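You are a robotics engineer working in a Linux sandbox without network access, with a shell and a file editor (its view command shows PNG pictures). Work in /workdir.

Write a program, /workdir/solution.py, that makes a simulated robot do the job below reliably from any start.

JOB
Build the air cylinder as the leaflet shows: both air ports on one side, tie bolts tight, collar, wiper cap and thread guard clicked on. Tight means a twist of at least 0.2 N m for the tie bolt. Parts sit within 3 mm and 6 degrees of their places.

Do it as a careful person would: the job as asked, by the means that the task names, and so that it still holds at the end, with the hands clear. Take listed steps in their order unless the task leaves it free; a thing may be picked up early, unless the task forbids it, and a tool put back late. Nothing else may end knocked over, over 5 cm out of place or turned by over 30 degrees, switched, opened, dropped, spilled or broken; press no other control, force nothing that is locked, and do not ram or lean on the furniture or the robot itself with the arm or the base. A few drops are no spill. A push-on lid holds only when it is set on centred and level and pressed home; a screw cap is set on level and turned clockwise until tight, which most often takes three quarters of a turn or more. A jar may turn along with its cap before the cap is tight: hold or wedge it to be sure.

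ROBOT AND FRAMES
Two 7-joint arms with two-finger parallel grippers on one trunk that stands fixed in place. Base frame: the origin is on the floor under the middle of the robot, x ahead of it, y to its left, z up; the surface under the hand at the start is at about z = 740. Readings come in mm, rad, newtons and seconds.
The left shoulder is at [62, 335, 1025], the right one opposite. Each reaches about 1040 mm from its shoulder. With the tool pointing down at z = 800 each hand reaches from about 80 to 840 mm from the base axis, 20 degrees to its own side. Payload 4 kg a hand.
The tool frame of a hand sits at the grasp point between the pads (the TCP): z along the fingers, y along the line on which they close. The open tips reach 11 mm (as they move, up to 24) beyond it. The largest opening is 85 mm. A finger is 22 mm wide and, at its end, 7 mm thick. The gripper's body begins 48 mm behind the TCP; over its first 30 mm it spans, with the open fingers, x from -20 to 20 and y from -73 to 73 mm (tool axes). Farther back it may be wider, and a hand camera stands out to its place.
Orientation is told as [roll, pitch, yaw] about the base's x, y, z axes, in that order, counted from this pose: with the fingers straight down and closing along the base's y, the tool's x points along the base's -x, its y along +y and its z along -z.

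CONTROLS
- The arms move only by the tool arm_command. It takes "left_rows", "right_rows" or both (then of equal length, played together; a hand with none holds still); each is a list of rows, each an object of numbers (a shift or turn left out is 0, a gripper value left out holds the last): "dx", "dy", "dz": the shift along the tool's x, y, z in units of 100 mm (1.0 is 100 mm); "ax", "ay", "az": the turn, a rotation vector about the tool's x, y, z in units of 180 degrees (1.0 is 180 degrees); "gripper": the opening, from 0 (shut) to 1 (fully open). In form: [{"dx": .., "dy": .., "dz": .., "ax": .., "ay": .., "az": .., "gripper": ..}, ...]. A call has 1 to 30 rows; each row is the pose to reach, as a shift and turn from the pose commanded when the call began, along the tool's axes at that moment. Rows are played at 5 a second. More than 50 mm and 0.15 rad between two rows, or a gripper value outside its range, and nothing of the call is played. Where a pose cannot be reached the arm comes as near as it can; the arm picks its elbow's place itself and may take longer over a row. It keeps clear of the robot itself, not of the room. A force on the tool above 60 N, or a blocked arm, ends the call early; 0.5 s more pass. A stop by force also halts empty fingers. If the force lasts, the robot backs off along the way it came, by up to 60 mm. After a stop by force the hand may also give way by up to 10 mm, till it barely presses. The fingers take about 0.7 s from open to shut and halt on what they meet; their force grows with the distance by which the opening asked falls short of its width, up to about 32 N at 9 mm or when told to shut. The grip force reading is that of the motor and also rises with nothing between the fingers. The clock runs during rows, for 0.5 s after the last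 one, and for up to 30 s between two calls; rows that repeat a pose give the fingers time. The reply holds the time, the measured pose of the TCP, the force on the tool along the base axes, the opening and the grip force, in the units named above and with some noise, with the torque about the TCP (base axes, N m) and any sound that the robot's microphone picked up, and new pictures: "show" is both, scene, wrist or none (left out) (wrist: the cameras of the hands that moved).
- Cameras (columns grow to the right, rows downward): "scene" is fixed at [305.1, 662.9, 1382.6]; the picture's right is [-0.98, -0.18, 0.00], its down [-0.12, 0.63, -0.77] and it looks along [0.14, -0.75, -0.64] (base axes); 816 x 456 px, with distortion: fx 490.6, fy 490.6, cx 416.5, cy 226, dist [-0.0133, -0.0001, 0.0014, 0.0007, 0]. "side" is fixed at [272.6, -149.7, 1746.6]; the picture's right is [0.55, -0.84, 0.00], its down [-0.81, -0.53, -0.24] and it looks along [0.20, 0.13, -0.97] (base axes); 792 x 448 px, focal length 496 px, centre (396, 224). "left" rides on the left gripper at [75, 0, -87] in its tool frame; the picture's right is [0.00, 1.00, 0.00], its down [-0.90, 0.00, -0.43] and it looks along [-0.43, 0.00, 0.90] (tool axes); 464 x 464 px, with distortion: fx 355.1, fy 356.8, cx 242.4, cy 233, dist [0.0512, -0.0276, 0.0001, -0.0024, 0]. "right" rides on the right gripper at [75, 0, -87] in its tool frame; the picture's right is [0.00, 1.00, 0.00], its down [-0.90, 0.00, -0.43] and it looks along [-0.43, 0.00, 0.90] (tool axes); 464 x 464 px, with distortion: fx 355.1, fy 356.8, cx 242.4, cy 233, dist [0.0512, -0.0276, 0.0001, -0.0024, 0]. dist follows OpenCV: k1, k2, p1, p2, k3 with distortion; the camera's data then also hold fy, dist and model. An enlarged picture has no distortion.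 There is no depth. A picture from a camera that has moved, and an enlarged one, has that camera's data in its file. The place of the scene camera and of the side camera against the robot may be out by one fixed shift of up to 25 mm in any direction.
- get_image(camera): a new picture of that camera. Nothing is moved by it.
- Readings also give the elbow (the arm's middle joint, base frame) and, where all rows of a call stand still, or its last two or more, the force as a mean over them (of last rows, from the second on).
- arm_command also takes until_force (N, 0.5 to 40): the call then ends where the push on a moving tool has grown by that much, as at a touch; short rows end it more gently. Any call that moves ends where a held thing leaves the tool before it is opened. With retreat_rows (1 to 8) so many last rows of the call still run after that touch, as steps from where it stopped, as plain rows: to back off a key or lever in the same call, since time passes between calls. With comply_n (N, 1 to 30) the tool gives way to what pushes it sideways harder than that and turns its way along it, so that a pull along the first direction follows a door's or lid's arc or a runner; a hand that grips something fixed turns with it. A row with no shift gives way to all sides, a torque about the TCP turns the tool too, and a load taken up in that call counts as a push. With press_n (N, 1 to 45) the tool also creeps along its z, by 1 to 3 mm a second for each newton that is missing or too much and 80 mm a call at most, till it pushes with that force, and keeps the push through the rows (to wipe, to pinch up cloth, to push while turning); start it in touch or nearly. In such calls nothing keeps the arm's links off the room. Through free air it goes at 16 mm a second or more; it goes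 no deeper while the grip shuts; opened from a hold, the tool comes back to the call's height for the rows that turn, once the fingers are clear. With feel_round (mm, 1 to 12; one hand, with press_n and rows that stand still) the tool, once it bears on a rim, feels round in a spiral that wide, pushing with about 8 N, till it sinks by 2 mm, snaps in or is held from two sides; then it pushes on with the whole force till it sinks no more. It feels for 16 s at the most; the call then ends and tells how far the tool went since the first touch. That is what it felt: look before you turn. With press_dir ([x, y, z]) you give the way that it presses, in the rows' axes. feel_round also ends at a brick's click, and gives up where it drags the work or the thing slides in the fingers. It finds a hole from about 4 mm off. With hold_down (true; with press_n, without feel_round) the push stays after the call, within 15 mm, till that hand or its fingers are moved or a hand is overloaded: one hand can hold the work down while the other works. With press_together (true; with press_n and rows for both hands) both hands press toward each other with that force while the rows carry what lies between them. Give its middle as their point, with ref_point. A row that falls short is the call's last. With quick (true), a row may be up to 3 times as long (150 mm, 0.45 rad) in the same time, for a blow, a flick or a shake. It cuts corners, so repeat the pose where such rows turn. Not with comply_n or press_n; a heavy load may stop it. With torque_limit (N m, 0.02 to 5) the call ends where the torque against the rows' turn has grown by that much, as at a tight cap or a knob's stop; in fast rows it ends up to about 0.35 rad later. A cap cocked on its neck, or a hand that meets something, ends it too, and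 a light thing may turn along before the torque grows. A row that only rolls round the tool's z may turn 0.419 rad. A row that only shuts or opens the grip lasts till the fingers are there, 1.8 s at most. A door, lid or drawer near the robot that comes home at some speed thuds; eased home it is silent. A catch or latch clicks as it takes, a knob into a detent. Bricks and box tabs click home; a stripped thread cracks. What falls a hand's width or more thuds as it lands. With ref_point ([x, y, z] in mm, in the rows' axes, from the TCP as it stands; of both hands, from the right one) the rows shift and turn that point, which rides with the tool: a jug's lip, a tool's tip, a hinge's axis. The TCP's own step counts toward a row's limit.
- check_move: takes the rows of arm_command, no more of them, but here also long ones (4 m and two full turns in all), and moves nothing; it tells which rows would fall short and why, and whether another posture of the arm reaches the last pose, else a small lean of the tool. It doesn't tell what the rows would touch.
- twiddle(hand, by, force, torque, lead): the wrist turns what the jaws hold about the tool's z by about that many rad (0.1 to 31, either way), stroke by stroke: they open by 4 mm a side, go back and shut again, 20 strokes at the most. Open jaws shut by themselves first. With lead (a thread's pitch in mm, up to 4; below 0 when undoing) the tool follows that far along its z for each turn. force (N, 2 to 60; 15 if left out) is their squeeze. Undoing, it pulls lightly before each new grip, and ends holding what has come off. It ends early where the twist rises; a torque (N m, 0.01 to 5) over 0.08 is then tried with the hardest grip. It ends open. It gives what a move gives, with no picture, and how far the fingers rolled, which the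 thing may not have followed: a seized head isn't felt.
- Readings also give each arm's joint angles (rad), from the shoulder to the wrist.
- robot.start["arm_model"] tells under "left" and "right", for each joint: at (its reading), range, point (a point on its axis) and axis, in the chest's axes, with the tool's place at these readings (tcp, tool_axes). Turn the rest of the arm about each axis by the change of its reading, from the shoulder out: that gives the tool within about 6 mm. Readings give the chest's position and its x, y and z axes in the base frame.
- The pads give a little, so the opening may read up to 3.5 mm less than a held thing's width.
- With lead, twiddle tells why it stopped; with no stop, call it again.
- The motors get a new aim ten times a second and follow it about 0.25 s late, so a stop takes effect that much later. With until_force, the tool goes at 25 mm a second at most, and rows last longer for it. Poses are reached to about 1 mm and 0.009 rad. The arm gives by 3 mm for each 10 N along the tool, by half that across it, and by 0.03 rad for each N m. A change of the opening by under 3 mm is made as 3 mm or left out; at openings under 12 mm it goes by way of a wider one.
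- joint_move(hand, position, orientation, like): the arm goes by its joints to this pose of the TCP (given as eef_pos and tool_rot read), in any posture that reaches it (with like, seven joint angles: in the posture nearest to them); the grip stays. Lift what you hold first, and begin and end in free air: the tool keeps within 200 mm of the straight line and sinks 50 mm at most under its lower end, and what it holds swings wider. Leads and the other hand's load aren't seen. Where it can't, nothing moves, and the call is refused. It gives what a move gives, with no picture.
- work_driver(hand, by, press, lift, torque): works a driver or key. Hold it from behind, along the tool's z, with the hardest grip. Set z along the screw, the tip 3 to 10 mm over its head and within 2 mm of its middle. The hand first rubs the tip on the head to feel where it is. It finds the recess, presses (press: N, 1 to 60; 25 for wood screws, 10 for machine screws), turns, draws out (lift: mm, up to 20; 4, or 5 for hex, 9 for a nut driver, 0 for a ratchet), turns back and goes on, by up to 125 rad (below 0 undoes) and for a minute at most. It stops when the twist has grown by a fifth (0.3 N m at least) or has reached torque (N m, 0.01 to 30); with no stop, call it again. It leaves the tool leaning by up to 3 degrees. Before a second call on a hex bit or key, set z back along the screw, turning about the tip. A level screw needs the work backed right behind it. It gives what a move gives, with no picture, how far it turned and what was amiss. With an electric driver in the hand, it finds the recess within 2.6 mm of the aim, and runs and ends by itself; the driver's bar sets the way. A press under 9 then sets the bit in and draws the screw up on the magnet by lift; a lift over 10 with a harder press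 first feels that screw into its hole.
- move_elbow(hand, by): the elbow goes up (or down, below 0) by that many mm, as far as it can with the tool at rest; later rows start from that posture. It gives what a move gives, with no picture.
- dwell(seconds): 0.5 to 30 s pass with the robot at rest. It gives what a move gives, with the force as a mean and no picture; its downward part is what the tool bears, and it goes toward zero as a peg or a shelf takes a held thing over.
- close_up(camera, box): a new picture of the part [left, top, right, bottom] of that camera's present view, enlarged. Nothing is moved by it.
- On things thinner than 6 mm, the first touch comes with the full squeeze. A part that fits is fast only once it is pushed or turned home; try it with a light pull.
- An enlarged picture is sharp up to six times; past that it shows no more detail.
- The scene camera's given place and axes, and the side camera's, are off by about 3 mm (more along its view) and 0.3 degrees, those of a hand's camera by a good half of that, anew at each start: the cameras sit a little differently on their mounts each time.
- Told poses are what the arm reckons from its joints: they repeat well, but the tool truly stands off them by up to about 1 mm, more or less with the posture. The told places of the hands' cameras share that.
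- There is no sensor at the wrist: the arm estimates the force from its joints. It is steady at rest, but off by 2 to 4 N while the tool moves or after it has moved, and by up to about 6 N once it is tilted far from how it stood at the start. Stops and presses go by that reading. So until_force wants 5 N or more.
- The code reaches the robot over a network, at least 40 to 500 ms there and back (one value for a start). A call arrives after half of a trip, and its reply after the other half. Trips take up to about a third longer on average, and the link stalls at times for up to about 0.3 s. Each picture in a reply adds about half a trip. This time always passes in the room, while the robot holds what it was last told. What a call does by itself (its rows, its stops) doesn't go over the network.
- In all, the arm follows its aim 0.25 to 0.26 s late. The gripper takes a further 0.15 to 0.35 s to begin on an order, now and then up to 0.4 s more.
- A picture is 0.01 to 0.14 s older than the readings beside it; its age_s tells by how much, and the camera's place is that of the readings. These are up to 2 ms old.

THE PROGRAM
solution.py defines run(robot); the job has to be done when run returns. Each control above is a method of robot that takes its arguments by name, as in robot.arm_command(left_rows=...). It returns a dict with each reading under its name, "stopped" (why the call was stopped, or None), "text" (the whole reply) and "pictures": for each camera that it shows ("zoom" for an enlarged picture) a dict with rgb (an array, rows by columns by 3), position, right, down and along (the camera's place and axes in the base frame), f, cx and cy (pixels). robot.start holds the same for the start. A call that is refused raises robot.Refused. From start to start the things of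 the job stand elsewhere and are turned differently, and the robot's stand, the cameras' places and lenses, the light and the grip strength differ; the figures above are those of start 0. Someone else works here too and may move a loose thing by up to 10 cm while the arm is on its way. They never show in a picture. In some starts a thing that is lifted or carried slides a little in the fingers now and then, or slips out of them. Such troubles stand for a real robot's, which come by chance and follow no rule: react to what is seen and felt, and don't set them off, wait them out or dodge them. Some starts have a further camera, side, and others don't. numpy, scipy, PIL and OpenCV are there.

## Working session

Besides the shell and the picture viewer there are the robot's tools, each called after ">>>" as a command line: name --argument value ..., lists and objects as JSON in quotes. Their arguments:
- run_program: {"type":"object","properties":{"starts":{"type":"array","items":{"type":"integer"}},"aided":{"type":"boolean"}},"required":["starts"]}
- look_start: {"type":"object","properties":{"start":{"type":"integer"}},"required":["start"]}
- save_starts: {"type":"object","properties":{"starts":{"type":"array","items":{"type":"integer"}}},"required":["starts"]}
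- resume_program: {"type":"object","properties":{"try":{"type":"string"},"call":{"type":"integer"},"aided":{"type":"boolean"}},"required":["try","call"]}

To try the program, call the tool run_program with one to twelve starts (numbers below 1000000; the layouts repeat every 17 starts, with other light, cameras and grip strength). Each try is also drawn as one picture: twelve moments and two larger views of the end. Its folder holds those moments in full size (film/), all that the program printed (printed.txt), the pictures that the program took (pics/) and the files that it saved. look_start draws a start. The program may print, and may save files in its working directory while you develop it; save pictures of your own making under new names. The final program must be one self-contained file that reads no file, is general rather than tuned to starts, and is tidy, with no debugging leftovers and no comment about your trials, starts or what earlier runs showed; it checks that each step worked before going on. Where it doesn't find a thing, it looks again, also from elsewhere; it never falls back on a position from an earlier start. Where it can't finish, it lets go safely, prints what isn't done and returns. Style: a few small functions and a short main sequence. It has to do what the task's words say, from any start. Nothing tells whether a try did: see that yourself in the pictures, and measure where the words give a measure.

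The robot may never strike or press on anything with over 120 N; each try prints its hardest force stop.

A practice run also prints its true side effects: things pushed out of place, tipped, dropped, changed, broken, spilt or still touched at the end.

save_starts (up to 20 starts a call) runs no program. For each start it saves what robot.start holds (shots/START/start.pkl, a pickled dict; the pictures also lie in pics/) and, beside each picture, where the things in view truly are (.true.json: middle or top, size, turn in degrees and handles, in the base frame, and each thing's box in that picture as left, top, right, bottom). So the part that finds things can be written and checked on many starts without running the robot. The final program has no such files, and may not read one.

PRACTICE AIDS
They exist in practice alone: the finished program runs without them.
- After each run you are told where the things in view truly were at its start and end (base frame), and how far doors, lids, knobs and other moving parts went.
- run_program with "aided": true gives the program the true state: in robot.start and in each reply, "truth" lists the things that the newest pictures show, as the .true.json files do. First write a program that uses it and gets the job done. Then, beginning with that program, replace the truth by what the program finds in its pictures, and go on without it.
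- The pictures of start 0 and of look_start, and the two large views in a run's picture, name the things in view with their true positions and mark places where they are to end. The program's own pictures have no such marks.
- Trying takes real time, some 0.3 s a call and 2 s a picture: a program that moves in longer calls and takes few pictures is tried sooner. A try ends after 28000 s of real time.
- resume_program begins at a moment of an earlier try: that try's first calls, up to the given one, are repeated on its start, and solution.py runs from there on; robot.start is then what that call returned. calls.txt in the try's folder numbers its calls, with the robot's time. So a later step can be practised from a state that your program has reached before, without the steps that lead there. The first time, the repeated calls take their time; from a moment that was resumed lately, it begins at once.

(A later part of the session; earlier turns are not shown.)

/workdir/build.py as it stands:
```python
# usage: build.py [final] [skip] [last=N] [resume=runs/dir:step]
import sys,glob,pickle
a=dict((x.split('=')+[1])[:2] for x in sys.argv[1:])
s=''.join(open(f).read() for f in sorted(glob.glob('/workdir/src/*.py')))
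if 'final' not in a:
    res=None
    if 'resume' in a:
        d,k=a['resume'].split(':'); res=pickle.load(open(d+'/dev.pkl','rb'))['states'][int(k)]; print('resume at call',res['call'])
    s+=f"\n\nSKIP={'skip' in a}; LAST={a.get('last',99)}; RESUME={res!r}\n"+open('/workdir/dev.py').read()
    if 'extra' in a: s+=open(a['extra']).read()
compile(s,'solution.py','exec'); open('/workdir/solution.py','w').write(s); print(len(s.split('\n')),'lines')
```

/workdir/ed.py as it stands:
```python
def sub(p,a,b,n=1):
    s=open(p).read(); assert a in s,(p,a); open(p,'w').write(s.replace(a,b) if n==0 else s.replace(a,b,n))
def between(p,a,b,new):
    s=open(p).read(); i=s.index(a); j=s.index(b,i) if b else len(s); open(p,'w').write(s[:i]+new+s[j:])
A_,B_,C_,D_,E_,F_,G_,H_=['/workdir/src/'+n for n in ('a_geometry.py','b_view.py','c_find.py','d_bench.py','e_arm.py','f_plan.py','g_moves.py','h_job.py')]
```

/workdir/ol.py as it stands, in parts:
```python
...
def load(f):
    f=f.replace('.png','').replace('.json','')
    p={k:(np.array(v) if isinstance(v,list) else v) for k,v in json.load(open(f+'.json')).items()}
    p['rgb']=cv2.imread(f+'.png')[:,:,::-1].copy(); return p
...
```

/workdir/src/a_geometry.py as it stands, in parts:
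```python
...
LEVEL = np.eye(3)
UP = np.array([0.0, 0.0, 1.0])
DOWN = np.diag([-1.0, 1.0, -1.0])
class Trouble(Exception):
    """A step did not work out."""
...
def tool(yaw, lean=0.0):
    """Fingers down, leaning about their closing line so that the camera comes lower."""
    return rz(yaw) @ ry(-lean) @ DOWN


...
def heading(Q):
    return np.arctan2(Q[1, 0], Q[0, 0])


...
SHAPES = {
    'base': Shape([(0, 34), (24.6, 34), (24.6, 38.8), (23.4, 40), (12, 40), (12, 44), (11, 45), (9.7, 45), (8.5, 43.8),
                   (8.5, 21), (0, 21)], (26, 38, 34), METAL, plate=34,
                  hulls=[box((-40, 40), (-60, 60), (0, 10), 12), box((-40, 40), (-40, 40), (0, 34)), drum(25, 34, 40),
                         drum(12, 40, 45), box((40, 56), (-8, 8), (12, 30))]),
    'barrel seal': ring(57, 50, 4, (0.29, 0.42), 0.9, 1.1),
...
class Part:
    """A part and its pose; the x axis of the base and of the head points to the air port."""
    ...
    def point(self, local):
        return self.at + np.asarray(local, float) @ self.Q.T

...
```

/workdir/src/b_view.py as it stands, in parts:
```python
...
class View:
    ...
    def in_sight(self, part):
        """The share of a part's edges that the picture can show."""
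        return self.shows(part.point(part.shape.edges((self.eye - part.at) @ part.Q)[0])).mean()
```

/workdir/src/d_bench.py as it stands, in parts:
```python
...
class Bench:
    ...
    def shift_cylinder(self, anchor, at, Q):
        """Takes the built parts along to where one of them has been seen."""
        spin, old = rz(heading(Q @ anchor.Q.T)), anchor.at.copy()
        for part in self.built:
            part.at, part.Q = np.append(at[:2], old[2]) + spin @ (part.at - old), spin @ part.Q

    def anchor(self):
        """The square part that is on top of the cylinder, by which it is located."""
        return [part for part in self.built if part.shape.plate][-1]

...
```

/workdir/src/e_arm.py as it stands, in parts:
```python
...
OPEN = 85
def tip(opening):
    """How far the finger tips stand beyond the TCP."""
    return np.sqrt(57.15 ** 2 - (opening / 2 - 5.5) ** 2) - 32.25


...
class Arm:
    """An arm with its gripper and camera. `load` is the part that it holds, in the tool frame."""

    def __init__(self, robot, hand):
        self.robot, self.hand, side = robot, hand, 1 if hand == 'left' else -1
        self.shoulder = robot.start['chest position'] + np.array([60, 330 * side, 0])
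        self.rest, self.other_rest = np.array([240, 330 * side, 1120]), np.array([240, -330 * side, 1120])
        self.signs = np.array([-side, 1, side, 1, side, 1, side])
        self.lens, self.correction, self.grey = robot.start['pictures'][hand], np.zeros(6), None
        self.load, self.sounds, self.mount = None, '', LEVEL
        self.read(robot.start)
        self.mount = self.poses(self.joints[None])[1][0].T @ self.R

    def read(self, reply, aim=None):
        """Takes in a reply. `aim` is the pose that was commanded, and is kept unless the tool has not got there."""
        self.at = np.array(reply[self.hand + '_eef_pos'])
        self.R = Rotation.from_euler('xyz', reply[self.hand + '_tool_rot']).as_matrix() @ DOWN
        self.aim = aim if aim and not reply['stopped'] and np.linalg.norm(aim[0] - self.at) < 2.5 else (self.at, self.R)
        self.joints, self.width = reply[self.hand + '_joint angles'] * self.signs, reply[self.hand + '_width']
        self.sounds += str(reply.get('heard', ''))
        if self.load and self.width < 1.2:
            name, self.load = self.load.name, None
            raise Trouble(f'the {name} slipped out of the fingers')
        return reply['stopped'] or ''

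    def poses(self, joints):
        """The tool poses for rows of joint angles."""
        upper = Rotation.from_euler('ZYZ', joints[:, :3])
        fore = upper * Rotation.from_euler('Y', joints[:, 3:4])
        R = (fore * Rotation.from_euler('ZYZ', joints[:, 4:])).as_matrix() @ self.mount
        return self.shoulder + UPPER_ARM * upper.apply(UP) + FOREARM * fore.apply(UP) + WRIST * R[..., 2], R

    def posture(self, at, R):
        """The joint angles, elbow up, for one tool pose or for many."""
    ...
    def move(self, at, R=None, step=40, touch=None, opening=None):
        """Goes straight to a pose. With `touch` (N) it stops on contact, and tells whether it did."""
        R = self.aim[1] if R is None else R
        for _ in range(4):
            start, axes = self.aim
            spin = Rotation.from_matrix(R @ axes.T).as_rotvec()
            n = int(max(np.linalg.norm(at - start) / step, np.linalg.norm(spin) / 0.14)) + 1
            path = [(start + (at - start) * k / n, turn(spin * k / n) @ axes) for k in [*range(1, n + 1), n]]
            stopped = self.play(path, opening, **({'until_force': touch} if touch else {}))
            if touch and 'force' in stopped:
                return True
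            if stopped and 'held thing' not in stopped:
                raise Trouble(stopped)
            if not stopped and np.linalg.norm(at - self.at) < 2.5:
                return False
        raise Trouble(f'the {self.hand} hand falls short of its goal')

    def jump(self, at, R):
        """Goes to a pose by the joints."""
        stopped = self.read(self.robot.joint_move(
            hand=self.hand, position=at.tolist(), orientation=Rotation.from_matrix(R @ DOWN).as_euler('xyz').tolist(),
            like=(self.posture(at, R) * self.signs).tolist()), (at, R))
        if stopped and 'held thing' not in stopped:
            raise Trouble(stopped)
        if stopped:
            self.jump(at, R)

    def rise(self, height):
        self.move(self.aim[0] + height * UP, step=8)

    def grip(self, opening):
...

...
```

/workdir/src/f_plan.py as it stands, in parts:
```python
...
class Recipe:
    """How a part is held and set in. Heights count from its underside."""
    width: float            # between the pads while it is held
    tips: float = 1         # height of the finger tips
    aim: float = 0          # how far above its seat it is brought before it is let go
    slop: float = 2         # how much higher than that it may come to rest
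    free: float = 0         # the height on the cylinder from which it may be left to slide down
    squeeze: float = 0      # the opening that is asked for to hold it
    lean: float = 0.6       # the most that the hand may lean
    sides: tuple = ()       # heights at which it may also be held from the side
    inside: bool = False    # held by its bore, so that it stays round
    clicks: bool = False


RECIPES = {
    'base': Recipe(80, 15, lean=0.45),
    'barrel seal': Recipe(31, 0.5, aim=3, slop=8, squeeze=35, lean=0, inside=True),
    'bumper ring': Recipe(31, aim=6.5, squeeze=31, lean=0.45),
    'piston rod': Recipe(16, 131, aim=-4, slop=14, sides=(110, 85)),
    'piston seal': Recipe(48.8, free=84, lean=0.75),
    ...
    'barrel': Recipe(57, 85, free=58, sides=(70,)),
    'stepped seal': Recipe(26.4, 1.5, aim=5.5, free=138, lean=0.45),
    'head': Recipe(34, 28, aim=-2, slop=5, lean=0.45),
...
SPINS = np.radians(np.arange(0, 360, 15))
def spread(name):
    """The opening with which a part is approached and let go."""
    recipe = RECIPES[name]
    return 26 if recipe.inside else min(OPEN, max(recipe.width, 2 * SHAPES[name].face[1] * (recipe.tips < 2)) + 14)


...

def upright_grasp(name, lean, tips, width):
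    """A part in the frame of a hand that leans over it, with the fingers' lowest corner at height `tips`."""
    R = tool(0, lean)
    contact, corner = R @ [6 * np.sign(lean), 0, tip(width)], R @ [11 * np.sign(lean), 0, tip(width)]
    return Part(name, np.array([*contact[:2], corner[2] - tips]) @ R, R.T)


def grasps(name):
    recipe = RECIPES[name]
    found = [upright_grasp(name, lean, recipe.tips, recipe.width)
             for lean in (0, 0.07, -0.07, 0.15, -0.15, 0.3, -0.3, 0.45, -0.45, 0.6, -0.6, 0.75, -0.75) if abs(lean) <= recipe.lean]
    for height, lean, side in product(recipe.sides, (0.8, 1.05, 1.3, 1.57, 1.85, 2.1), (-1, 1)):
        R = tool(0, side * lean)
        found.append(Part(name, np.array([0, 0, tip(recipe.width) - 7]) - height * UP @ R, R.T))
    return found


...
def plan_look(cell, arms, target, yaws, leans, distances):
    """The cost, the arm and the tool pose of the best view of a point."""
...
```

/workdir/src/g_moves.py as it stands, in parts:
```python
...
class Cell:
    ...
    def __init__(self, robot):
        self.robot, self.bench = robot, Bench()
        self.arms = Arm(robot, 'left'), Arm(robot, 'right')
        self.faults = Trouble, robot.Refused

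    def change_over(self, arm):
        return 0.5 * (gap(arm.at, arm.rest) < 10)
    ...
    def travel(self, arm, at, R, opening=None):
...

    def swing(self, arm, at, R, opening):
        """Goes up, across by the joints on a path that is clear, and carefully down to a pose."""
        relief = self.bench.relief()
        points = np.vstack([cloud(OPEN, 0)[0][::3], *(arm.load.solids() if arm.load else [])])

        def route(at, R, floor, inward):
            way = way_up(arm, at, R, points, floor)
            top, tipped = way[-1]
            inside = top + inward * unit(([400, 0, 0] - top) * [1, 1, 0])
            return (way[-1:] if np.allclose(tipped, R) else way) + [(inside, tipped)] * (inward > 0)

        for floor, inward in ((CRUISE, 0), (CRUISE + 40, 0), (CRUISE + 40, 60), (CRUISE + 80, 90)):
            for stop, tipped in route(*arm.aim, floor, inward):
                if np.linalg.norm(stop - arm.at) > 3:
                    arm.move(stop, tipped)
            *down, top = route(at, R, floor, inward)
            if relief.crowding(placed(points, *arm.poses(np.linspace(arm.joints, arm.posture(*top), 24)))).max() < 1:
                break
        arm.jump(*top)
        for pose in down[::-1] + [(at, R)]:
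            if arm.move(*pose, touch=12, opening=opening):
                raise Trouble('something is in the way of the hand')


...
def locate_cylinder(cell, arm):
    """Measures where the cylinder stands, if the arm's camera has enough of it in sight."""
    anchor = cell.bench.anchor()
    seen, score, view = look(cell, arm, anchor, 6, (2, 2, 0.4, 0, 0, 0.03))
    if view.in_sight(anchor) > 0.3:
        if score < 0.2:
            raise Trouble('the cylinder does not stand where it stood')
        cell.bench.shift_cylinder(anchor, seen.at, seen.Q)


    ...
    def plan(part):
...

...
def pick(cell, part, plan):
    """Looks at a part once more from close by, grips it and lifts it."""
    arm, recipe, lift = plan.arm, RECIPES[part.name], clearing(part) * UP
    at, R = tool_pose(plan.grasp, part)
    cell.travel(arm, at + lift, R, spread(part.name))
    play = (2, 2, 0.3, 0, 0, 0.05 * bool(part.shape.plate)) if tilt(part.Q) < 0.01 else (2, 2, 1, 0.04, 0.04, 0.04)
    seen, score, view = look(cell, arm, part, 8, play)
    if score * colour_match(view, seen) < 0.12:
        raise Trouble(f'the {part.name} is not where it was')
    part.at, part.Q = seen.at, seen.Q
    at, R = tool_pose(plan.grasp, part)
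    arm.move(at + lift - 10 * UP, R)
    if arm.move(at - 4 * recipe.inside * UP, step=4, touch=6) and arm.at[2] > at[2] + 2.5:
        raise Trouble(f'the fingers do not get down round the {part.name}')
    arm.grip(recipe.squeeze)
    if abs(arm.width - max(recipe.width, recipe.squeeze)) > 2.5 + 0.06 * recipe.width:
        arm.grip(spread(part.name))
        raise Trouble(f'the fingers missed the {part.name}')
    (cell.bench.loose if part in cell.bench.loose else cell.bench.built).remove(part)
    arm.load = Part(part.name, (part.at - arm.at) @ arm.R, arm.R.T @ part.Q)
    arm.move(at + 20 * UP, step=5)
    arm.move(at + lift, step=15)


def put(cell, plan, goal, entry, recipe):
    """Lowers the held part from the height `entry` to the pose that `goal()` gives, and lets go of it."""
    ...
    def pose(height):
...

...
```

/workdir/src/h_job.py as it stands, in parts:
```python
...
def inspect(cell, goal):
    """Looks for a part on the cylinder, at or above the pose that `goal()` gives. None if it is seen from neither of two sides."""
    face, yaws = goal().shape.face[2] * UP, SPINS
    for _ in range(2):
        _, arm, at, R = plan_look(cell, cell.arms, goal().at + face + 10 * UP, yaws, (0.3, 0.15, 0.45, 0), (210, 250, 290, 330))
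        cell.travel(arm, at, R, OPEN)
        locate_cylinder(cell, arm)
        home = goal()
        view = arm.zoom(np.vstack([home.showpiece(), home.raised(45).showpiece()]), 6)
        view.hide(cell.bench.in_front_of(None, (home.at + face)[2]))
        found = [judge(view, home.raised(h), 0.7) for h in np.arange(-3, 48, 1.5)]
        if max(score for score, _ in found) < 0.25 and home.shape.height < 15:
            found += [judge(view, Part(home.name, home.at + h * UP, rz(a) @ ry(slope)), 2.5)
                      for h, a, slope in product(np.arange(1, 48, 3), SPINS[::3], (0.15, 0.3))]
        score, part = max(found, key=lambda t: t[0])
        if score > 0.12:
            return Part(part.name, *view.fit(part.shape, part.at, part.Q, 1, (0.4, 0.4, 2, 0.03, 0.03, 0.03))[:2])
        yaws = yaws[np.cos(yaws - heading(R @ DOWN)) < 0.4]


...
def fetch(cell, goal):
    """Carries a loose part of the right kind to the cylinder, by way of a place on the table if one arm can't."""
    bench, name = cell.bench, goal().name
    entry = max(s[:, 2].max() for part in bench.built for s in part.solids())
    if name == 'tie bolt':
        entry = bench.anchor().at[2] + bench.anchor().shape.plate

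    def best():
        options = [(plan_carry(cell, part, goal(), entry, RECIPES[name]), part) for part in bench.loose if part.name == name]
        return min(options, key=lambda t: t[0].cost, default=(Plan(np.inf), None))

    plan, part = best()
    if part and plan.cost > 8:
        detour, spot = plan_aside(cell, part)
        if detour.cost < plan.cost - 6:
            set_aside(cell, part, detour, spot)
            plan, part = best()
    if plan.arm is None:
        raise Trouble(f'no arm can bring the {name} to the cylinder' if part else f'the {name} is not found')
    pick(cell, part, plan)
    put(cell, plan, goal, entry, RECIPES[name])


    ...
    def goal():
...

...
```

```bash
cd /workdir && cat > /tmp/e1.py <<'EOF'
import sys; sys.path.insert(0,'/workdir')
from ed import *
# A: staged joint moves
between(E_,"    def jump(self, at, R):","    def rise(self",'''    def jump(self, at, R, joints, splits=2):
        """Goes to a pose by the joints, in stages if the swing is too wide to be made at once."""
        try:
            stopped = self.read(self.robot.joint_move(
                hand=self.hand, position=at.tolist(), like=(joints * self.signs).tolist(),
                orientation=Rotation.from_matrix(R @ DOWN).as_euler('xyz').tolist()), (at, R))
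        except self.robot.Refused:
            if not splits:
                raise
            half = (self.joints + joints) / 2
            self.jump(*(pose[0] for pose in self.poses(half[None])), half, splits - 1)
            return self.jump(at, R, joints, splits - 1)
        if stopped and 'held thing' not in stopped:
            raise Trouble(stopped)
        if stopped:
            self.jump(at, R, joints)

''')
sub(G_,"arm.jump(*top)","arm.jump(*top, arm.posture(*top))")
# B: soft contact
sub(E_,"""            if not stopped and np.linalg.norm(at - self.at) < 2.5:
                return False
""","""            short = np.linalg.norm(at - self.at)
            if not stopped and (short < 2.5 or touch and short < 6):
                return short >= 2.5 and touch < 10
""")
# loss of the load
sub(E_,"""        if self.load and self.width < 1.2:
            name, self.load = self.load.name, None
            raise Trouble(f'the {name} slipped out of the fingers')
""","""        if self.load and self.width < self.hold - 4:
            name = self.load.name
            self.grip(min(self.hold + 8, OPEN))
            raise Trouble(f'the {name} slipped out of the fingers')
""")
sub(E_,"self.load, self.sounds, self.mount = None, '', LEVEL","self.load, self.hold, self.sounds, self.mount = None, 0, '', LEVEL")
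sub(E_,"""`load` is the part that it holds, in the tool frame.""","""`load` is the part that it holds, in the tool frame, at the opening `hold`.""")
sub(G_,"    arm.load = Part(part.name, (part.at - arm.at) @ arm.R, arm.R.T @ part.Q)\n    arm.move(at + 20","    arm.load, arm.hold = Part(part.name, (part.at - arm.at) @ arm.R, arm.R.T @ part.Q), arm.width\n    arm.move(at + 20")
# D: inside grip for the stepped seal
sub(F_,"    inside: bool = False    # held by its bore, so that it stays round\n","    inside: float = 0       # for a soft ring that is held by its bore: the opening at which the fingers are free in it\n")
sub(F_,"lean=0, inside=True)","lean=0, inside=26)")
sub(F_,"'stepped seal': Recipe(26.4, 1.5, aim=5.5, free=138, lean=0.45),","'stepped seal': Recipe(20.6, 0.5, aim=3.5, slop=6, squeeze=24.6, lean=0, inside=17.6),")
sub(F_,"return 26 if recipe.inside else min(","return recipe.inside or min(")
sub(G_,"at - 4 * recipe.inside * UP","at - 4 * bool(recipe.inside) * UP")
# E: leaning grasps
between(F_,"def upright_grasp(","def grasps(",'''def upright_grasp(name, lean, tips, width):
    """A part in the frame of a hand that leans over it, with the fingers' lowest corner at height `tips`.

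    The part's axis runs through the middle of what the pads cover of it.
    """
    R, side, slope = tool(0, lean), np.copysign(1, lean), np.tan(abs(lean)) + 1e-9
    depth = 0.6 * min(SHAPES[name].height - tips, 20)
    inward = (min(depth / slope, 22 / np.cos(lean) - depth * slope) - depth * slope) / 2
    return Part(name, (R @ [11 * side, 0, tip(width)] + [side * inward, 0, -tips]) @ R, R.T)


''')
# the carrying arm measures the cylinder itself
sub(G_,"""    if view.in_sight(anchor) > 0.3:
        if score < 0.2:
            raise Trouble('the cylinder does not stand where it stood')
        cell.bench.shift_cylinder(anchor, seen.at, seen.Q)
""","""    if view.in_sight(anchor) > 0.2:
        if score < 0.3:
            raise Trouble('the cylinder does not stand where it stood')
        cell.bench.shift_cylinder(anchor, seen.at, seen.Q)
        cell.witness = arm


def view_cylinder(cell, arms, target, yaws=SPINS):
    \"\"\"Brings the camera of one of the arms to bear on a point of the cylinder, locates it, and returns that arm.\"\"\"
    _, arm, at, R = plan_look(cell, arms, target, yaws, (0.3, 0.15, 0.45, 0), (210, 250, 290, 330))
    cell.travel(arm, at, R, OPEN)
    locate_cylinder(cell, arm)
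    return arm
""")
sub(G_,"        self.faults = Trouble, robot.Refused\n","        self.faults = Trouble, robot.Refused\n        self.witness = None  # the arm that last located the cylinder; the two arms reckon a little differently\n")
sub(H_,"""        _, arm, at, R = plan_look(cell, cell.arms, goal().at + face + 10 * UP, yaws, (0.3, 0.15, 0.45, 0), (210, 250, 290, 330))
        cell.travel(arm, at, R, OPEN)
        locate_cylinder(cell, arm)
""","""        arm = view_cylinder(cell, cell.arms, goal().at + face + 10 * UP, yaws)
""")
sub(H_,"heading(R @ DOWN)) < 0.4]","heading(arm.R @ DOWN)) < 0.4]")
sub(H_,"    pick(cell, part, plan)\n    put(cell, plan, goal, entry, RECIPES[name])","    if cell.witness is not plan.arm:\n        view_cylinder(cell, [plan.arm], bench.anchor().point([0, 0, 40]))\n    pick(cell, part, plan)\n    put(cell, plan, goal, entry, RECIPES[name])")
# F
sub(H_,"if score > 0.12:","if score > 0.18:")
EOF
python3 /tmp/e1.py && grep -h "<< inspect" -B1 runs/032_start35/log.txt runs/032_start34/log.txt | grep -v "^--" | sed 's/  */ /g' | cut -c1-130 | paste - - | awk '{print}' | cut -c1-220
```

```text
 #118 close_up right	<< inspect None
 fit barrel seal [450.44 56.75 775.43] moved [-0.17 -0.19 -0.07] rot [ -0.2 -0.4 178.1] score 0.78 col 0.81 vis 0.75	<< inspect (array([-0.27, -0.89, 1.43]), array([-0.2, -0.4, 0.1]))
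 fit bumper ring [449.84 56.96 783.99] moved [ 0.64 -0.33 -0.01] rot [-8.7 3.5 43.9] score 0.64 col 0.53 vis 1.00	<< inspect (array([-0.06, 1.97, 3.99]), array([ -8.7, 3.5, -133.7]))
 fit bumper ring [450.8 55.23 779.66] moved [ 0.13 -0.08 -0.34] rot [ -0. -0.2 177.6] score 0.67 col 0.43 vis 1.00	<< inspect (array([ 0.63, 0.42, -0.34]), array([-0. , -0.2, 0. ]))
 fit piston rod [450.53 57.15 765.41] moved [ 0.61 -0.42 -0.09] rot [ -0.4 -0.4 177.9] score 0.66 col 0.77 vis 0.79	<< inspect (array([-0.09, -0.52, 1.41]), array([-0.4, -0.4, -0.2]))
 fit piston seal [450.77 57.48 794.97] moved [ 0.1 -0.38 0.47] rot [ -0.3 -0.4 177.8] score 0.54 col 0.71 vis 0.70	<< inspect (array([-0. , -0.18, 1.97]), array([-0.3, -0.4, -0.2]))
 #279 close_up right	<< inspect None
 #329 close_up right	<< inspect None
 fit guide ring [450.14 56.66 804.48] moved [-0.03 -0.84 0.98] rot [ 0.1 -0.3 177.8] score 0.68 col 0.93 vis 0.67	<< inspect (array([-0.43, -0.94, 2.48]), array([ 0.1, -0.3, -0.2]))
 #396 close_up right	<< inspect None
 fit magnet ring [449.45 55.96 813.77] moved [-0.19 0.34 0.27] rot [ -0.1 0.1 178. ] score 0.60 col 0.95 vis 0.67	<< inspect (array([-0.59, 1.14, 1.77]), array([-0.1, 0.1, 0.4]))
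 fit piston seal [450.15 56.33 821.42] moved [ 0.17 -1.1 1.42] rot [ -0.3 -0.4 178.1] score 0.56 col 0.76 vis 0.86	<< inspect (array([-0.53, -1.2 , 1.42]), array([-0.3, -0.4, 0.1]))
 fit piston disc [450.24 57.51 830.35] moved [-0.04 0.05 -0.15] rot [ 0.1 -0.4 178. ] score 0.76 col 0.84 vis 0.71	<< inspect (array([-0.44, -0.05, 1.35]), array([ 0.1, -0.4, 0. ]))
 fit collar [450.23 57.33 839.15] moved [ 0.17 0.6 -0.35] rot [ 1. -0.4 177.8] score 0.64 col 0.68 vis 0.67	<< inspect (array([-0.53, -0.1 , 1.15]), array([ 1. , -0.4, -0.2]))
 fit collar [451.26 54.61 837.89] moved [ 0.74 0.04 -0.11] rot [ 0.1 -1.8 177.6] score 0.57 col 0.96 vis 0.70	<< inspect (array([ 1.24, -0.06, -0.11]), array([ 0.1, -1.8, 0. ]))
 fit barrel [449.61 54.04 778.34] moved [-0.25 -0.17 -1.16] rot [ -0.2 0.7 176.4] score 0.69 col 0.95 vis 0.92	<< inspect (array([-0.35, -0.57, 0.34]), array([-0.2, 0.7, -1.2]))
 #587 close_up left	<< inspect None
 #621 close_up left	<< inspect None
 #653 close_up left	<< inspect None
 #685 close_up left	<< inspect None
 fit barrel seal [447.37 127.9 773.69] moved [ 0.77 0.08 -1.81] rot [ -2.3 0.4 -179.3] score 0.69 col 0.42 vis 0.62	<< inspect (array([ 0.67, -0.02, -0.31]), array([-2.3, 0.4, -0.1]))
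 fit bumper ring [447.54 127.89 779.92] moved [ 0.01 -0.05 -0.08] rot [ -0.1 -0.3 -179.1] score 0.71 col 0.50 vis 1.00	<< inspect (array([ 0.51, 0.15, -0.08]), array([-0.1, -0.3, 0. ]))
 fit piston rod [447.26 126.82 764.38] moved [ 0.63 -0.69 0.38] rot [ -0.5 -0.4 -179.3] score 0.66 col 0.60 vis 0.79	<< inspect (array([ 0.23, -1.09, 0.38]), array([-0.5, -0.4, -0.1]))
 #181 close_up left	<< inspect None
 fit piston seal [446.81 127.19 794.11] moved [-0.55 -0.12 1.11] rot [ -0.2 -0.3 -179.2] score 0.56 col 0.89 vis 0.75	<< inspect (array([-0.05, -0.82, 1.11]), array([-0.2, -0.3, -0.1]))
```

```bash
cd /workdir && python3 - <<'EOF'
from ed import *
between(H_,"STACK = (","TOP = ","""STACK = (('barrel seal', 34), ('bumper ring', 40), ('piston rod', 24.5), ('piston seal', 53.7), ('guide ring', 63),
         ('magnet ring', 73), ('piston seal', 81), ('piston disc', 89.7), ('collar', 98), ('barrel', 38),
         ('stepped seal', 128), ('head', 131))
""")
EOF
python3 build.py skip && timeout 500 python3 t4.py 2>&1 | cut -c1-400
```

```text
1515 lines
L0 base [447. 127.] rem 0 sea:l0.8 rin:l1.0/0.15 rod:r1.7/0.15 sea:r3.8/0.75 rin:r4.4/0.75 rin:l3.0/0.75 sea:r3.9/0.75 dis:l1.6 col:l1.1 bar:l0.6 sea:l4.5 hea:r2.1/0.07 bol:l1.3/0.07 bol:l1.8/0.15 bol:r1.8/0.15 bol:l2.8/0.45 bus:r3.2 cap:r6.4/0.30 gua:r2.5/0.15 t7
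L1 base [450.  60.] rem 0 sea:l0.8 rin:l0.9/0.07 rod:r1.3/0.07 sea:r3.4/0.75 rin:r3.9/0.75 rin:l3.0/0.75 sea:r3.0/0.75 dis:l1.5 col:r2.0/0.30 bar:l0.7 sea:l4.5 hea:r1.1/0.07 bol:r0.8 bol:r1.1/0.15 bol:r1.4/0.07 bol:l1.6/0.07 bus:r2.7 cap:l3.8/0.15 gua:r1.6/0.07 t8
L2 base [539.  83.] rem 13 sea:r1.2 rin:l1.0 rod:r2.6/0.45 sea:l3.0/0.75 rin:r3.0/0.75 rin:l3.9/0.75 sea:r3.1/0.75 dis:r1.0 col:r1.6/0.07 bar:l0.7 sea:l4.9 hea:r1.0 bol:r1.6/0.15 bol:r1.8/0.30 bol:r2.1/0.30 bol:r2.2/0.30 bus:r3.9 cap:r2.5 gua:r1.7 t8
L3 base [517.  12.] rem 0 sea:r1.3 rin:l0.5 rod:r0.7 sea:r3.0/0.75 rin:r3.0/0.75 rin:r3.9/0.75 sea:r3.0/0.75 dis:r1.6/0.15 col:r1.7/0.15 bar:l0.7 sea:l4.5 hea:r2.0/0.30 bol:r1.4 bol:r1.7/0.30 bol:r2.1/0.30 bol:r1.5/0.15 bus:r2.5 cap:r2.9 gua:r1.9/0.07 t8
L4 base [520.  95.] rem 7 sea:l0.8 rin:l0.8/0.07 rod:r1.1/0.15 sea:r3.3/0.75 rin:r3.1/0.75 rin:l3.0/0.75 sea:r3.4/0.75 dis:r1.7 col:r1.5/0.07 bar:l0.6 sea:l4.7 hea:r1.7/0.30 bol:r1.1/0.15 bol:l1.4/0.07 bol:l1.8/0.15 bol:r2.5/0.15 bus:r3.1 cap:r2.8 gua:r1.4 t8
L5 base [604.  71.] rem 56 sea:r2.0 rin:l0.8 rod:r1.3/0.07 sea:l3.0/0.75 rin:l4.9/0.60 rin:l3.0/0.75 sea:r3.2/0.75 dis:r1.3/0.07 col:r1.6/0.15 bar:l1.8/0.30 sea:l4.5 hea:r2.4/0.45 bol:r1.7/0.30 bol:r2.0/0.45 bol:r3.0/0.45 bol:r1.8/0.30 bus:l3.0 cap:r4.0/0.15 gua:r1.9/0.15 t8
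L6 base [ 622. -230.] rem 174 MOVE [436. 122.] 2.7 sea:r3.0 rin:l1.0 rod:r3.1/0.12 sea:l3.4/0.75 rin:r6.5/0.75 rin:l3.1/0.60 sea:r3.7/0.75 dis:l1.7/0.15 col:l1.3/0.07 bar:l1.3 sea:l4.7 hea:l0.8 bol:r1.8/0.07 bol:l2.6/0.45 bol:r2.7/0.15 bol:r3.3/0.07 bus:l3.1/0.07 cap:l2.5 gua:r2.9/0.30 t7
L7 base [623. -31.] rem 131 MOVE [434. -38.] 0.5 sea:r1.2 rin:r0.6 rod:r0.7/0.07 sea:l3.0/0.75 rin:l3.0/0.75 rin:l3.0/0.75 sea:l4.8/0.75 dis:l0.9 col:r1.1 bar:l1.5/0.07 sea:l4.5 hea:r0.8 bol:r1.3 bol:r1.4 bol:r1.6/0.07 bol:r1.6/0.07 bus:r2.5 cap:l4.1/0.15 gua:r1.5 t7
L8 base [411. -32.] rem 0 sea:r1.3 rin:r1.4/0.30 rod:r0.5 sea:l3.4/0.75 rin:r4.7/0.75 rin:l3.1/0.75 sea:r5.1/0.60 dis:r2.6/0.07 col:r2.0/0.30 bar:r0.7 sea:l5.1 hea:r1.3/0.15 bol:r0.7 bol:r0.8/0.07 bol:r1.0 bol:r1.0 bus:r2.6 cap:r3.1/0.07 gua:r1.5/0.07 t6
L10 base [710.  31.] rem 439 MOVE [434. 135.] 2.0 sea:r2.4 rin:l0.5 rod:l1.7/0.30 sea:l3.3/0.60 rin:r3.8/0.75 rin:l3.6/0.60 sea:l3.9/0.75 dis:r2.1 col:l1.3/0.07 bar:l0.9 sea:l2.5 hea:r3.2/0.30 bol:r2.8/0.30 bol:r2.3/0.07 bol:l3.2/0.60 bol:r1.9/0.30 bus:l2.5 cap:l2.5 gua:r2.3 t7
L12 base [ 499. -123.] rem 10 sea:r1.4 rin:r0.7/0.07 rod:r2.4/0.45 sea:r3.0/0.75 rin:r3.3/0.60 rin:l3.0/0.75 sea:r3.4/0.75 dis:r10.6/0.07 col:r1.1 bar:l1.5/0.15 sea:l4.5 hea:r0.8 bol:r1.3 bol:r1.3 bol:r1.6/0.07 bol:r1.6/0.07 bus:r2.8/0.07 cap:l2.5 gua:r1.4 t7
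L13 base [536.  19.] rem 0 sea:r1.2 rin:r0.5 rod:r2.0/0.30 sea:l3.0/0.75 rin:r3.0/0.75 rin:l3.4/0.75 sea:l3.3/0.75 dis:r2.2 col:r1.3 bar:l0.7 sea:l4.5 hea:r0.8 bol:r1.4/0.15 bol:r1.7/0.30 bol:r2.2/0.30 bol:r1.5/0.15 bus:l2.5 cap:l3.7/0.07 gua:r1.7 t8
L15 base [558.  30.] rem 0 sea:r1.5 rin:l0.7/0.07 rod:r1.0/0.15 sea:r3.4/0.75 rin:r3.9/0.75 rin:l3.4/0.75 sea:l7.9/0.75 dis:l1.7/0.15 col:l1.1 bar:l0.8 sea:l5.0 hea:r0.8 bol:r1.5/0.07 bol:r1.7/0.30 bol:r2.6/0.30 bol:r2.2/0.30 bus:l2.5 cap:r13.6/0.60[aside 6.3/0.60 [436. -34.] then 2.5] gua:r1.1 t9
L16 base [554. -17.] rem 0 sea:r0.9 rin:l1.2/0.07 rod:NONE[ 724. -405.][aside 2.4/0.29 [ 385. -196.] then 5.0] sea:r3.0/0.75 rin:r3.0/0.75 rin:l3.0/0.75 sea:l3.1/0.75 dis:r1.5/0.15 col:r2.1/0.07 bar:l1.5/0.15 sea:l4.7 hea:r0.8 bol:r1.8/0.30 bol:r1.8/0.15 bol:r1.7/0.07 bol:r1.7/0.30 bus:l2.5 cap:r2.6 gua:r2.0/0.15 t10
```

>>> run_program --starts '[34,35,36,37]'

```text
start 34: the program ran to its end; ended at 961 s after 374 calls; force stops 0; side effects: none; picture: runs/033_start34/film.png
truly, at the start (base frame, mm): cylinder base middle [439.0, 129.0, 762.0], turned -89.0 degrees; barrel seal middle [565.0, -40.0, 755.0], turned -90.0 degrees; bumper ring middle [342.0, 76.0, 744.0], turned -72.0 degrees; piston rod middle [309.0, -172.0, 828.0], turned -171.0 degrees; piston seal middle [372.0, -254.0, 744.0], turned -135.0 degrees; guide ring middle [477.0, -140.0, 745.0], turned -15.0 degrees; magnet ring middle [317.0, 264.0, 744.0], turned 68.0 degrees; piston seal middle [393.0, -172.0, 744.0], turned 82.0 degrees; piston disc middle [365.0, -69.0, 744.0], turned -164.0 degrees; cylinder barrel middle [508.0, 306.0, 788.0], turned 102.0 degrees; stepped seal middle [560.0, 150.0, 745.0], turned 162.0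 degrees; cylinder head middle [414.0, -362.0, 759.0], turned 96.0 degrees; guide bush middle [652.0, -257.0, 753.0], turned 63.0 degrees; tie bolt middle [566.0, -111.0, 826.0], turned -90.0 degrees; tie bolt middle [566.0, -167.0, 826.0], turned -90.0 degrees; tie bolt middle [566.0, -223.0, 826.0], turned -90.0 degrees
truly, at the end (base frame, mm): cylinder base middle [439.0, 129.0, 762.0], turned -89.0 degrees; barrel seal middle [447.0, 129.0, 776.0], turned 106.0 degrees; bumper ring middle [448.0, 129.0, 784.0], turned -56.0 degrees; piston rod middle [309.0, -172.0, 828.0], turned -171.0 degrees; piston seal middle [372.0, -254.0, 744.0], turned -135.0 degrees; guide ring middle [477.0, -140.0, 745.0], turned -15.0 degrees; magnet ring middle [317.0, 264.0, 744.0], turned 68.0 degrees; piston seal middle [393.0, -172.0, 744.0], turned 82.0 degrees; piston disc middle [365.0, -69.0, 744.0], turned -164.0 degrees; cylinder barrel middle [508.0, 306.0, 788.0], turned 102.0 degrees; stepped seal middle [560.0, 150.0, 745.0], turned 162.0 degrees; cylinder head middle [414.0, -362.0, 759.0], turned 96.0 degrees; guide bush middle [652.0, -257.0, 753.0], turned 63.0 degrees; tie bolt middle [566.0, -111.0, 826.0], turned -90.0 degrees; tie bolt middle [566.0, -167.0, 826.0], turned -90.0 degrees; tie bolt middle [566.0, -223.0, 826.0], turned -90.0 degrees
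[3#163] Trouble: the fingers missed the piston rod
[3#201] Trouble: the piston rod is not where it was
[3#243] Trouble: the fingers missed the piston rod
[3#287] Trouble: the fingers missed the piston rod
[3#329] Trouble: the fingers missed the piston rod
[3#371] Trouble: the fingers missed the piston rod
[3#371] Not done: mount the piston rod; mount the piston seal; mount the guide ring; mount the mag
t 961.1 real 368 calls 374

start 35: the program ran to its end; ended at 1283 s after 506 calls; force stops 0; side effects: none; picture: runs/033_start35/film.png
truly, at the start (base frame, mm): cylinder base middle [443.0, 56.0, 762.0], turned -93.0 degrees; barrel seal middle [565.0, -40.0, 755.0], turned -90.0 degrees; bumper ring middle [445.0, 288.0, 744.0], turned -57.0 degrees; piston rod middle [734.0, -277.0, 828.0], turned 149.0 degrees; piston seal middle [304.0, -208.0, 744.0], turned -150.0 degrees; guide ring middle [454.0, -122.0, 745.0], turned -133.0 degrees; magnet ring middle [427.0, 171.0, 744.0], turned 165.0 degrees; piston seal middle [316.0, -46.0, 744.0], turned 158.0 degrees; piston disc middle [347.0, 59.0, 744.0], turned -172.0 degrees; cylinder barrel middle [588.0, 57.0, 788.0], turned -100.0 degrees; stepped seal middle [585.0, 157.0, 745.0], turned -107.0 degrees; cylinder head middle [421.0, -221.0, 759.0], turned -81.0 degrees; guide bush middle [489.0, -336.0, 753.0], turned -67.0 degrees; tie bolt middle [566.0, -111.0, 826.0], turned -90.0 degrees; tie bolt middle [566.0, -167.0, 826.0], turned -90.0 degrees; tie bolt middle [566.0, -223.0, 826.0], turned -90.0 degrees
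truly, at the end (base frame, mm): cylinder base middle [443.0, 56.0, 762.0], turned -93.0 degrees; barrel seal middle [450.0, 55.0, 776.0], turned -138.0 degrees; bumper ring middle [451.0, 55.0, 784.0], turned -58.0 degrees; piston rod middle [451.0, 55.0, 852.0], turned -168.0 degrees; piston seal middle [450.0, 55.0, 798.0], turned -6.0 degrees; guide ring middle [451.0, 56.0, 808.0], turned -15.0 degrees; magnet ring middle [343.0, 173.0, 744.0], turned -155.0 degrees; piston seal middle [316.0, -46.0, 744.0], turned 158.0 degrees; piston disc middle [347.0, 59.0, 744.0], turned -172.0 degrees; cylinder barrel middle [588.0, 57.0, 788.0], turned -100.0 degrees; stepped seal middle [585.0, 157.0, 745.0], turned -107.0 degrees; cylinder head middle [421.0, -221.0, 759.0], turned -81.0 degrees; guide bush middle [489.0, -336.0, 753.0], turned -67.0 degrees; tie bolt middle [566.0, -111.0, 826.0], turned -90.0 degrees; tie bolt middle [566.0, -167.0, 826.0], turned -90.0 degrees; tie bolt middle [566.0, -223.0, 826.0], turned -90.0 degrees
[4#169] Trouble: the piston seal is not seen in the fingers
[6#278] Trouble: the magnet ring is not seen in the fingers
[6#335] Trouble: the magnet ring is not seen in the fingers
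[6#392] Trouble: the magnet ring is not seen in the fingers
[6#447] Trouble: the magnet ring slipped out of the fingers
[6#499] Trouble: the magnet ring is not seen in the fingers
[6#503] Trouble: the magnet ring slipped out of the fingers
[6#503] Not done: mount the magnet ring; mount the piston seal; mount the piston disc; mount the c
t 1282.5 real 468 calls 506

start 36: the program ran to its end; ended at 1899 s after 772 calls; force stops 0; side effects: cyl bolt3 on the floor; picture: runs/033_start36/film.png
truly, at the start (base frame, mm): cylinder base middle [531.0, 83.0, 762.0], turned -109.0 degrees; barrel seal middle [665.0, -40.0, 755.0], turned -90.0 degrees; bumper ring middle [424.0, 78.0, 744.0], turned -5.0 degrees; piston rod middle [862.0, -194.0, 828.0], turned -151.0 degrees; piston seal middle [414.0, 154.0, 744.0], turned 84.0 degrees; guide ring middle [428.0, -404.0, 745.0], turned -128.0 degrees; magnet ring middle [645.0, 109.0, 744.0], turned 115.0 degrees; piston seal middle [507.0, -51.0, 744.0], turned -41.0 degrees; piston disc middle [500.0, -147.0, 744.0], turned -54.0 degrees; cylinder barrel middle [631.0, 280.0, 788.0], turned 140.0 degrees; stepped seal middle [459.0, 284.0, 745.0], turned -76.0 degrees; cylinder head middle [509.0, -296.0, 759.0], turned -4.0 degrees; guide bush middle [726.0, -103.0, 753.0], turned 1.0 degrees; tie bolt middle [666.0, -111.0, 826.0], turned -90.0 degrees; tie bolt middle [666.0, -167.0, 826.0], turned -90.0 degrees; tie bolt middle [666.0, -223.0, 826.0], turned -90.0 degrees
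truly, at the end (base frame, mm): cylinder base middle [531.0, 83.0, 762.0], turned -109.0 degrees; barrel seal middle [538.0, 80.0, 776.0], turned -154.0 degrees; bumper ring middle [539.0, 81.0, 784.0], turned -143.0 degrees; piston rod middle [539.0, 80.0, 852.0], turned -95.0 degrees; piston seal middle [538.0, 80.0, 825.0], turned -71.0 degrees; guide ring middle [538.0, 80.0, 808.0], turned 49.0 degrees; magnet ring middle [539.0, 80.0, 817.0], turned 126.0 degrees; piston seal middle [538.0, 80.0, 798.0], turned 59.0 degrees; piston disc middle [538.0, 80.0, 834.0], turned 85.0 degrees; cylinder barrel middle [538.0, 80.0, 826.0], turned 1.0 degrees; cylinder head middle [531.0, 83.0, 890.0], turned -109.0 degrees; guide bush middle [726.0, -103.0, 753.0], turned 1.0 degrees; tie bolt middle [443.0, -126.0, 748.0], turned 158.0 degrees; tie bolt middle [384.0, -36.0, 748.0], turned 4.0 degrees; tie bolt middle [500.0, 62.0, 850.0], turned -125.0 degrees; tie bolt middle [195.0, -223.0, 8.0], turned 157.0 degrees
[13#461] Trouble: the tie bolt is not seen in the fingers
[14#548] Trouble: the tie bolt is not seen in the fingers
[14#602] Trouble: the tie bolt is not seen in the fingers
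[14#648] Trouble: the tie bolt is not where it was
[14#688] Trouble: the fingers missed the tie bolt
[14#724] Trouble: the tie bolt is not where it was
[14#769] Trouble: the fingers missed the tie bolt
[14#769] Not done: set in tie bolt 2; set in tie bolt 3; set in tie bolt 4; tighten the tie bolts; 
t 1899.4 real 803 calls 772

start 37: the program ran to its end; ended at 1736 s after 667 calls; force stops 0; side effects: cyl bolt3 on the floor; picture: runs/033_start37/film.png
truly, at the start (base frame, mm): cylinder base middle [509.0, 16.0, 762.0], turned -95.0 degrees; barrel seal middle [665.0, -140.0, 755.0], turned -90.0 degrees; bumper ring middle [592.0, 229.0, 744.0], turned 113.0 degrees; piston rod middle [497.0, -223.0, 828.0], turned -165.0 degrees; piston seal middle [465.0, -128.0, 744.0], turned -31.0 degrees; guide ring middle [515.0, -511.0, 745.0], turned -19.0 degrees; magnet ring middle [478.0, 186.0, 744.0], turned -40.0 degrees; piston seal middle [451.0, -416.0, 744.0], turned 68.0 degrees; piston disc middle [715.0, -45.0, 744.0], turned 91.0 degrees; cylinder barrel middle [403.0, 89.0, 788.0], turned 1.0 degrees; stepped seal middle [621.0, 69.0, 745.0], turned -179.0 degrees; cylinder head middle [801.0, -452.0, 759.0], turned -57.0 degrees; guide bush middle [604.0, -171.0, 753.0], turned -90.0 degrees; tie bolt middle [666.0, -211.0, 826.0], turned -90.0 degrees; tie bolt middle [666.0, -267.0, 826.0], turned -90.0 degrees; tie bolt middle [666.0, -323.0, 826.0], turned -90.0 degrees
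truly, at the end (base frame, mm): cylinder base middle [508.0, 15.0, 762.0], turned -95.0 degrees; barrel seal middle [517.0, 14.0, 776.0], turned -50.0 degrees; bumper ring middle [517.0, 15.0, 784.0], turned -117.0 degrees; piston rod middle [517.0, 15.0, 852.0], turned -139.0 degrees; piston seal middle [517.0, 14.0, 798.0], turned -37.0 degrees; guide ring middle [517.0, 15.0, 808.0], turned 171.0 degrees; magnet ring middle [517.0, 14.0, 817.0], turned -75.0 degrees; piston seal middle [517.0, 14.0, 825.0], turned -102.0 degrees; piston disc middle [517.0, 15.0, 834.0], turned 57.0 degrees; cylinder barrel middle [516.0, 14.0, 826.0], turned 145.0 degrees; cylinder head middle [508.0, 16.0, 890.0], turned -95.0 degrees; guide bush middle [604.0, -171.0, 753.0], turned -90.0 degrees; tie bolt middle [478.0, -39.0, 754.0], turned -83.0 degrees; tie bolt middle [468.0, -154.0, 748.0], turned -107.0 degrees; tie bolt middle [436.0, 153.0, 748.0], turned -30.0 degrees; tie bolt middle [285.0, 318.0, 8.0], turned -7.0 degrees
[13#438] Trouble: the tie bolt is not seen in the fingers
[13#490] Trouble: the tie bolt is not seen in the fingers
[13#542] Trouble: the tie bolt is not seen in the fingers
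[13#591] Trouble: the tie bolt is not seen in the fingers
[13#630] Trouble: the tie bolt is not where it was
[13#664] Trouble: the tie bolt is not where it was
[13#664] Not done: set in tie bolt 1; set in tie bolt 2; set in tie bolt 3; set in tie bolt 4; tigh
t 1735.6 real 776 calls 667
```

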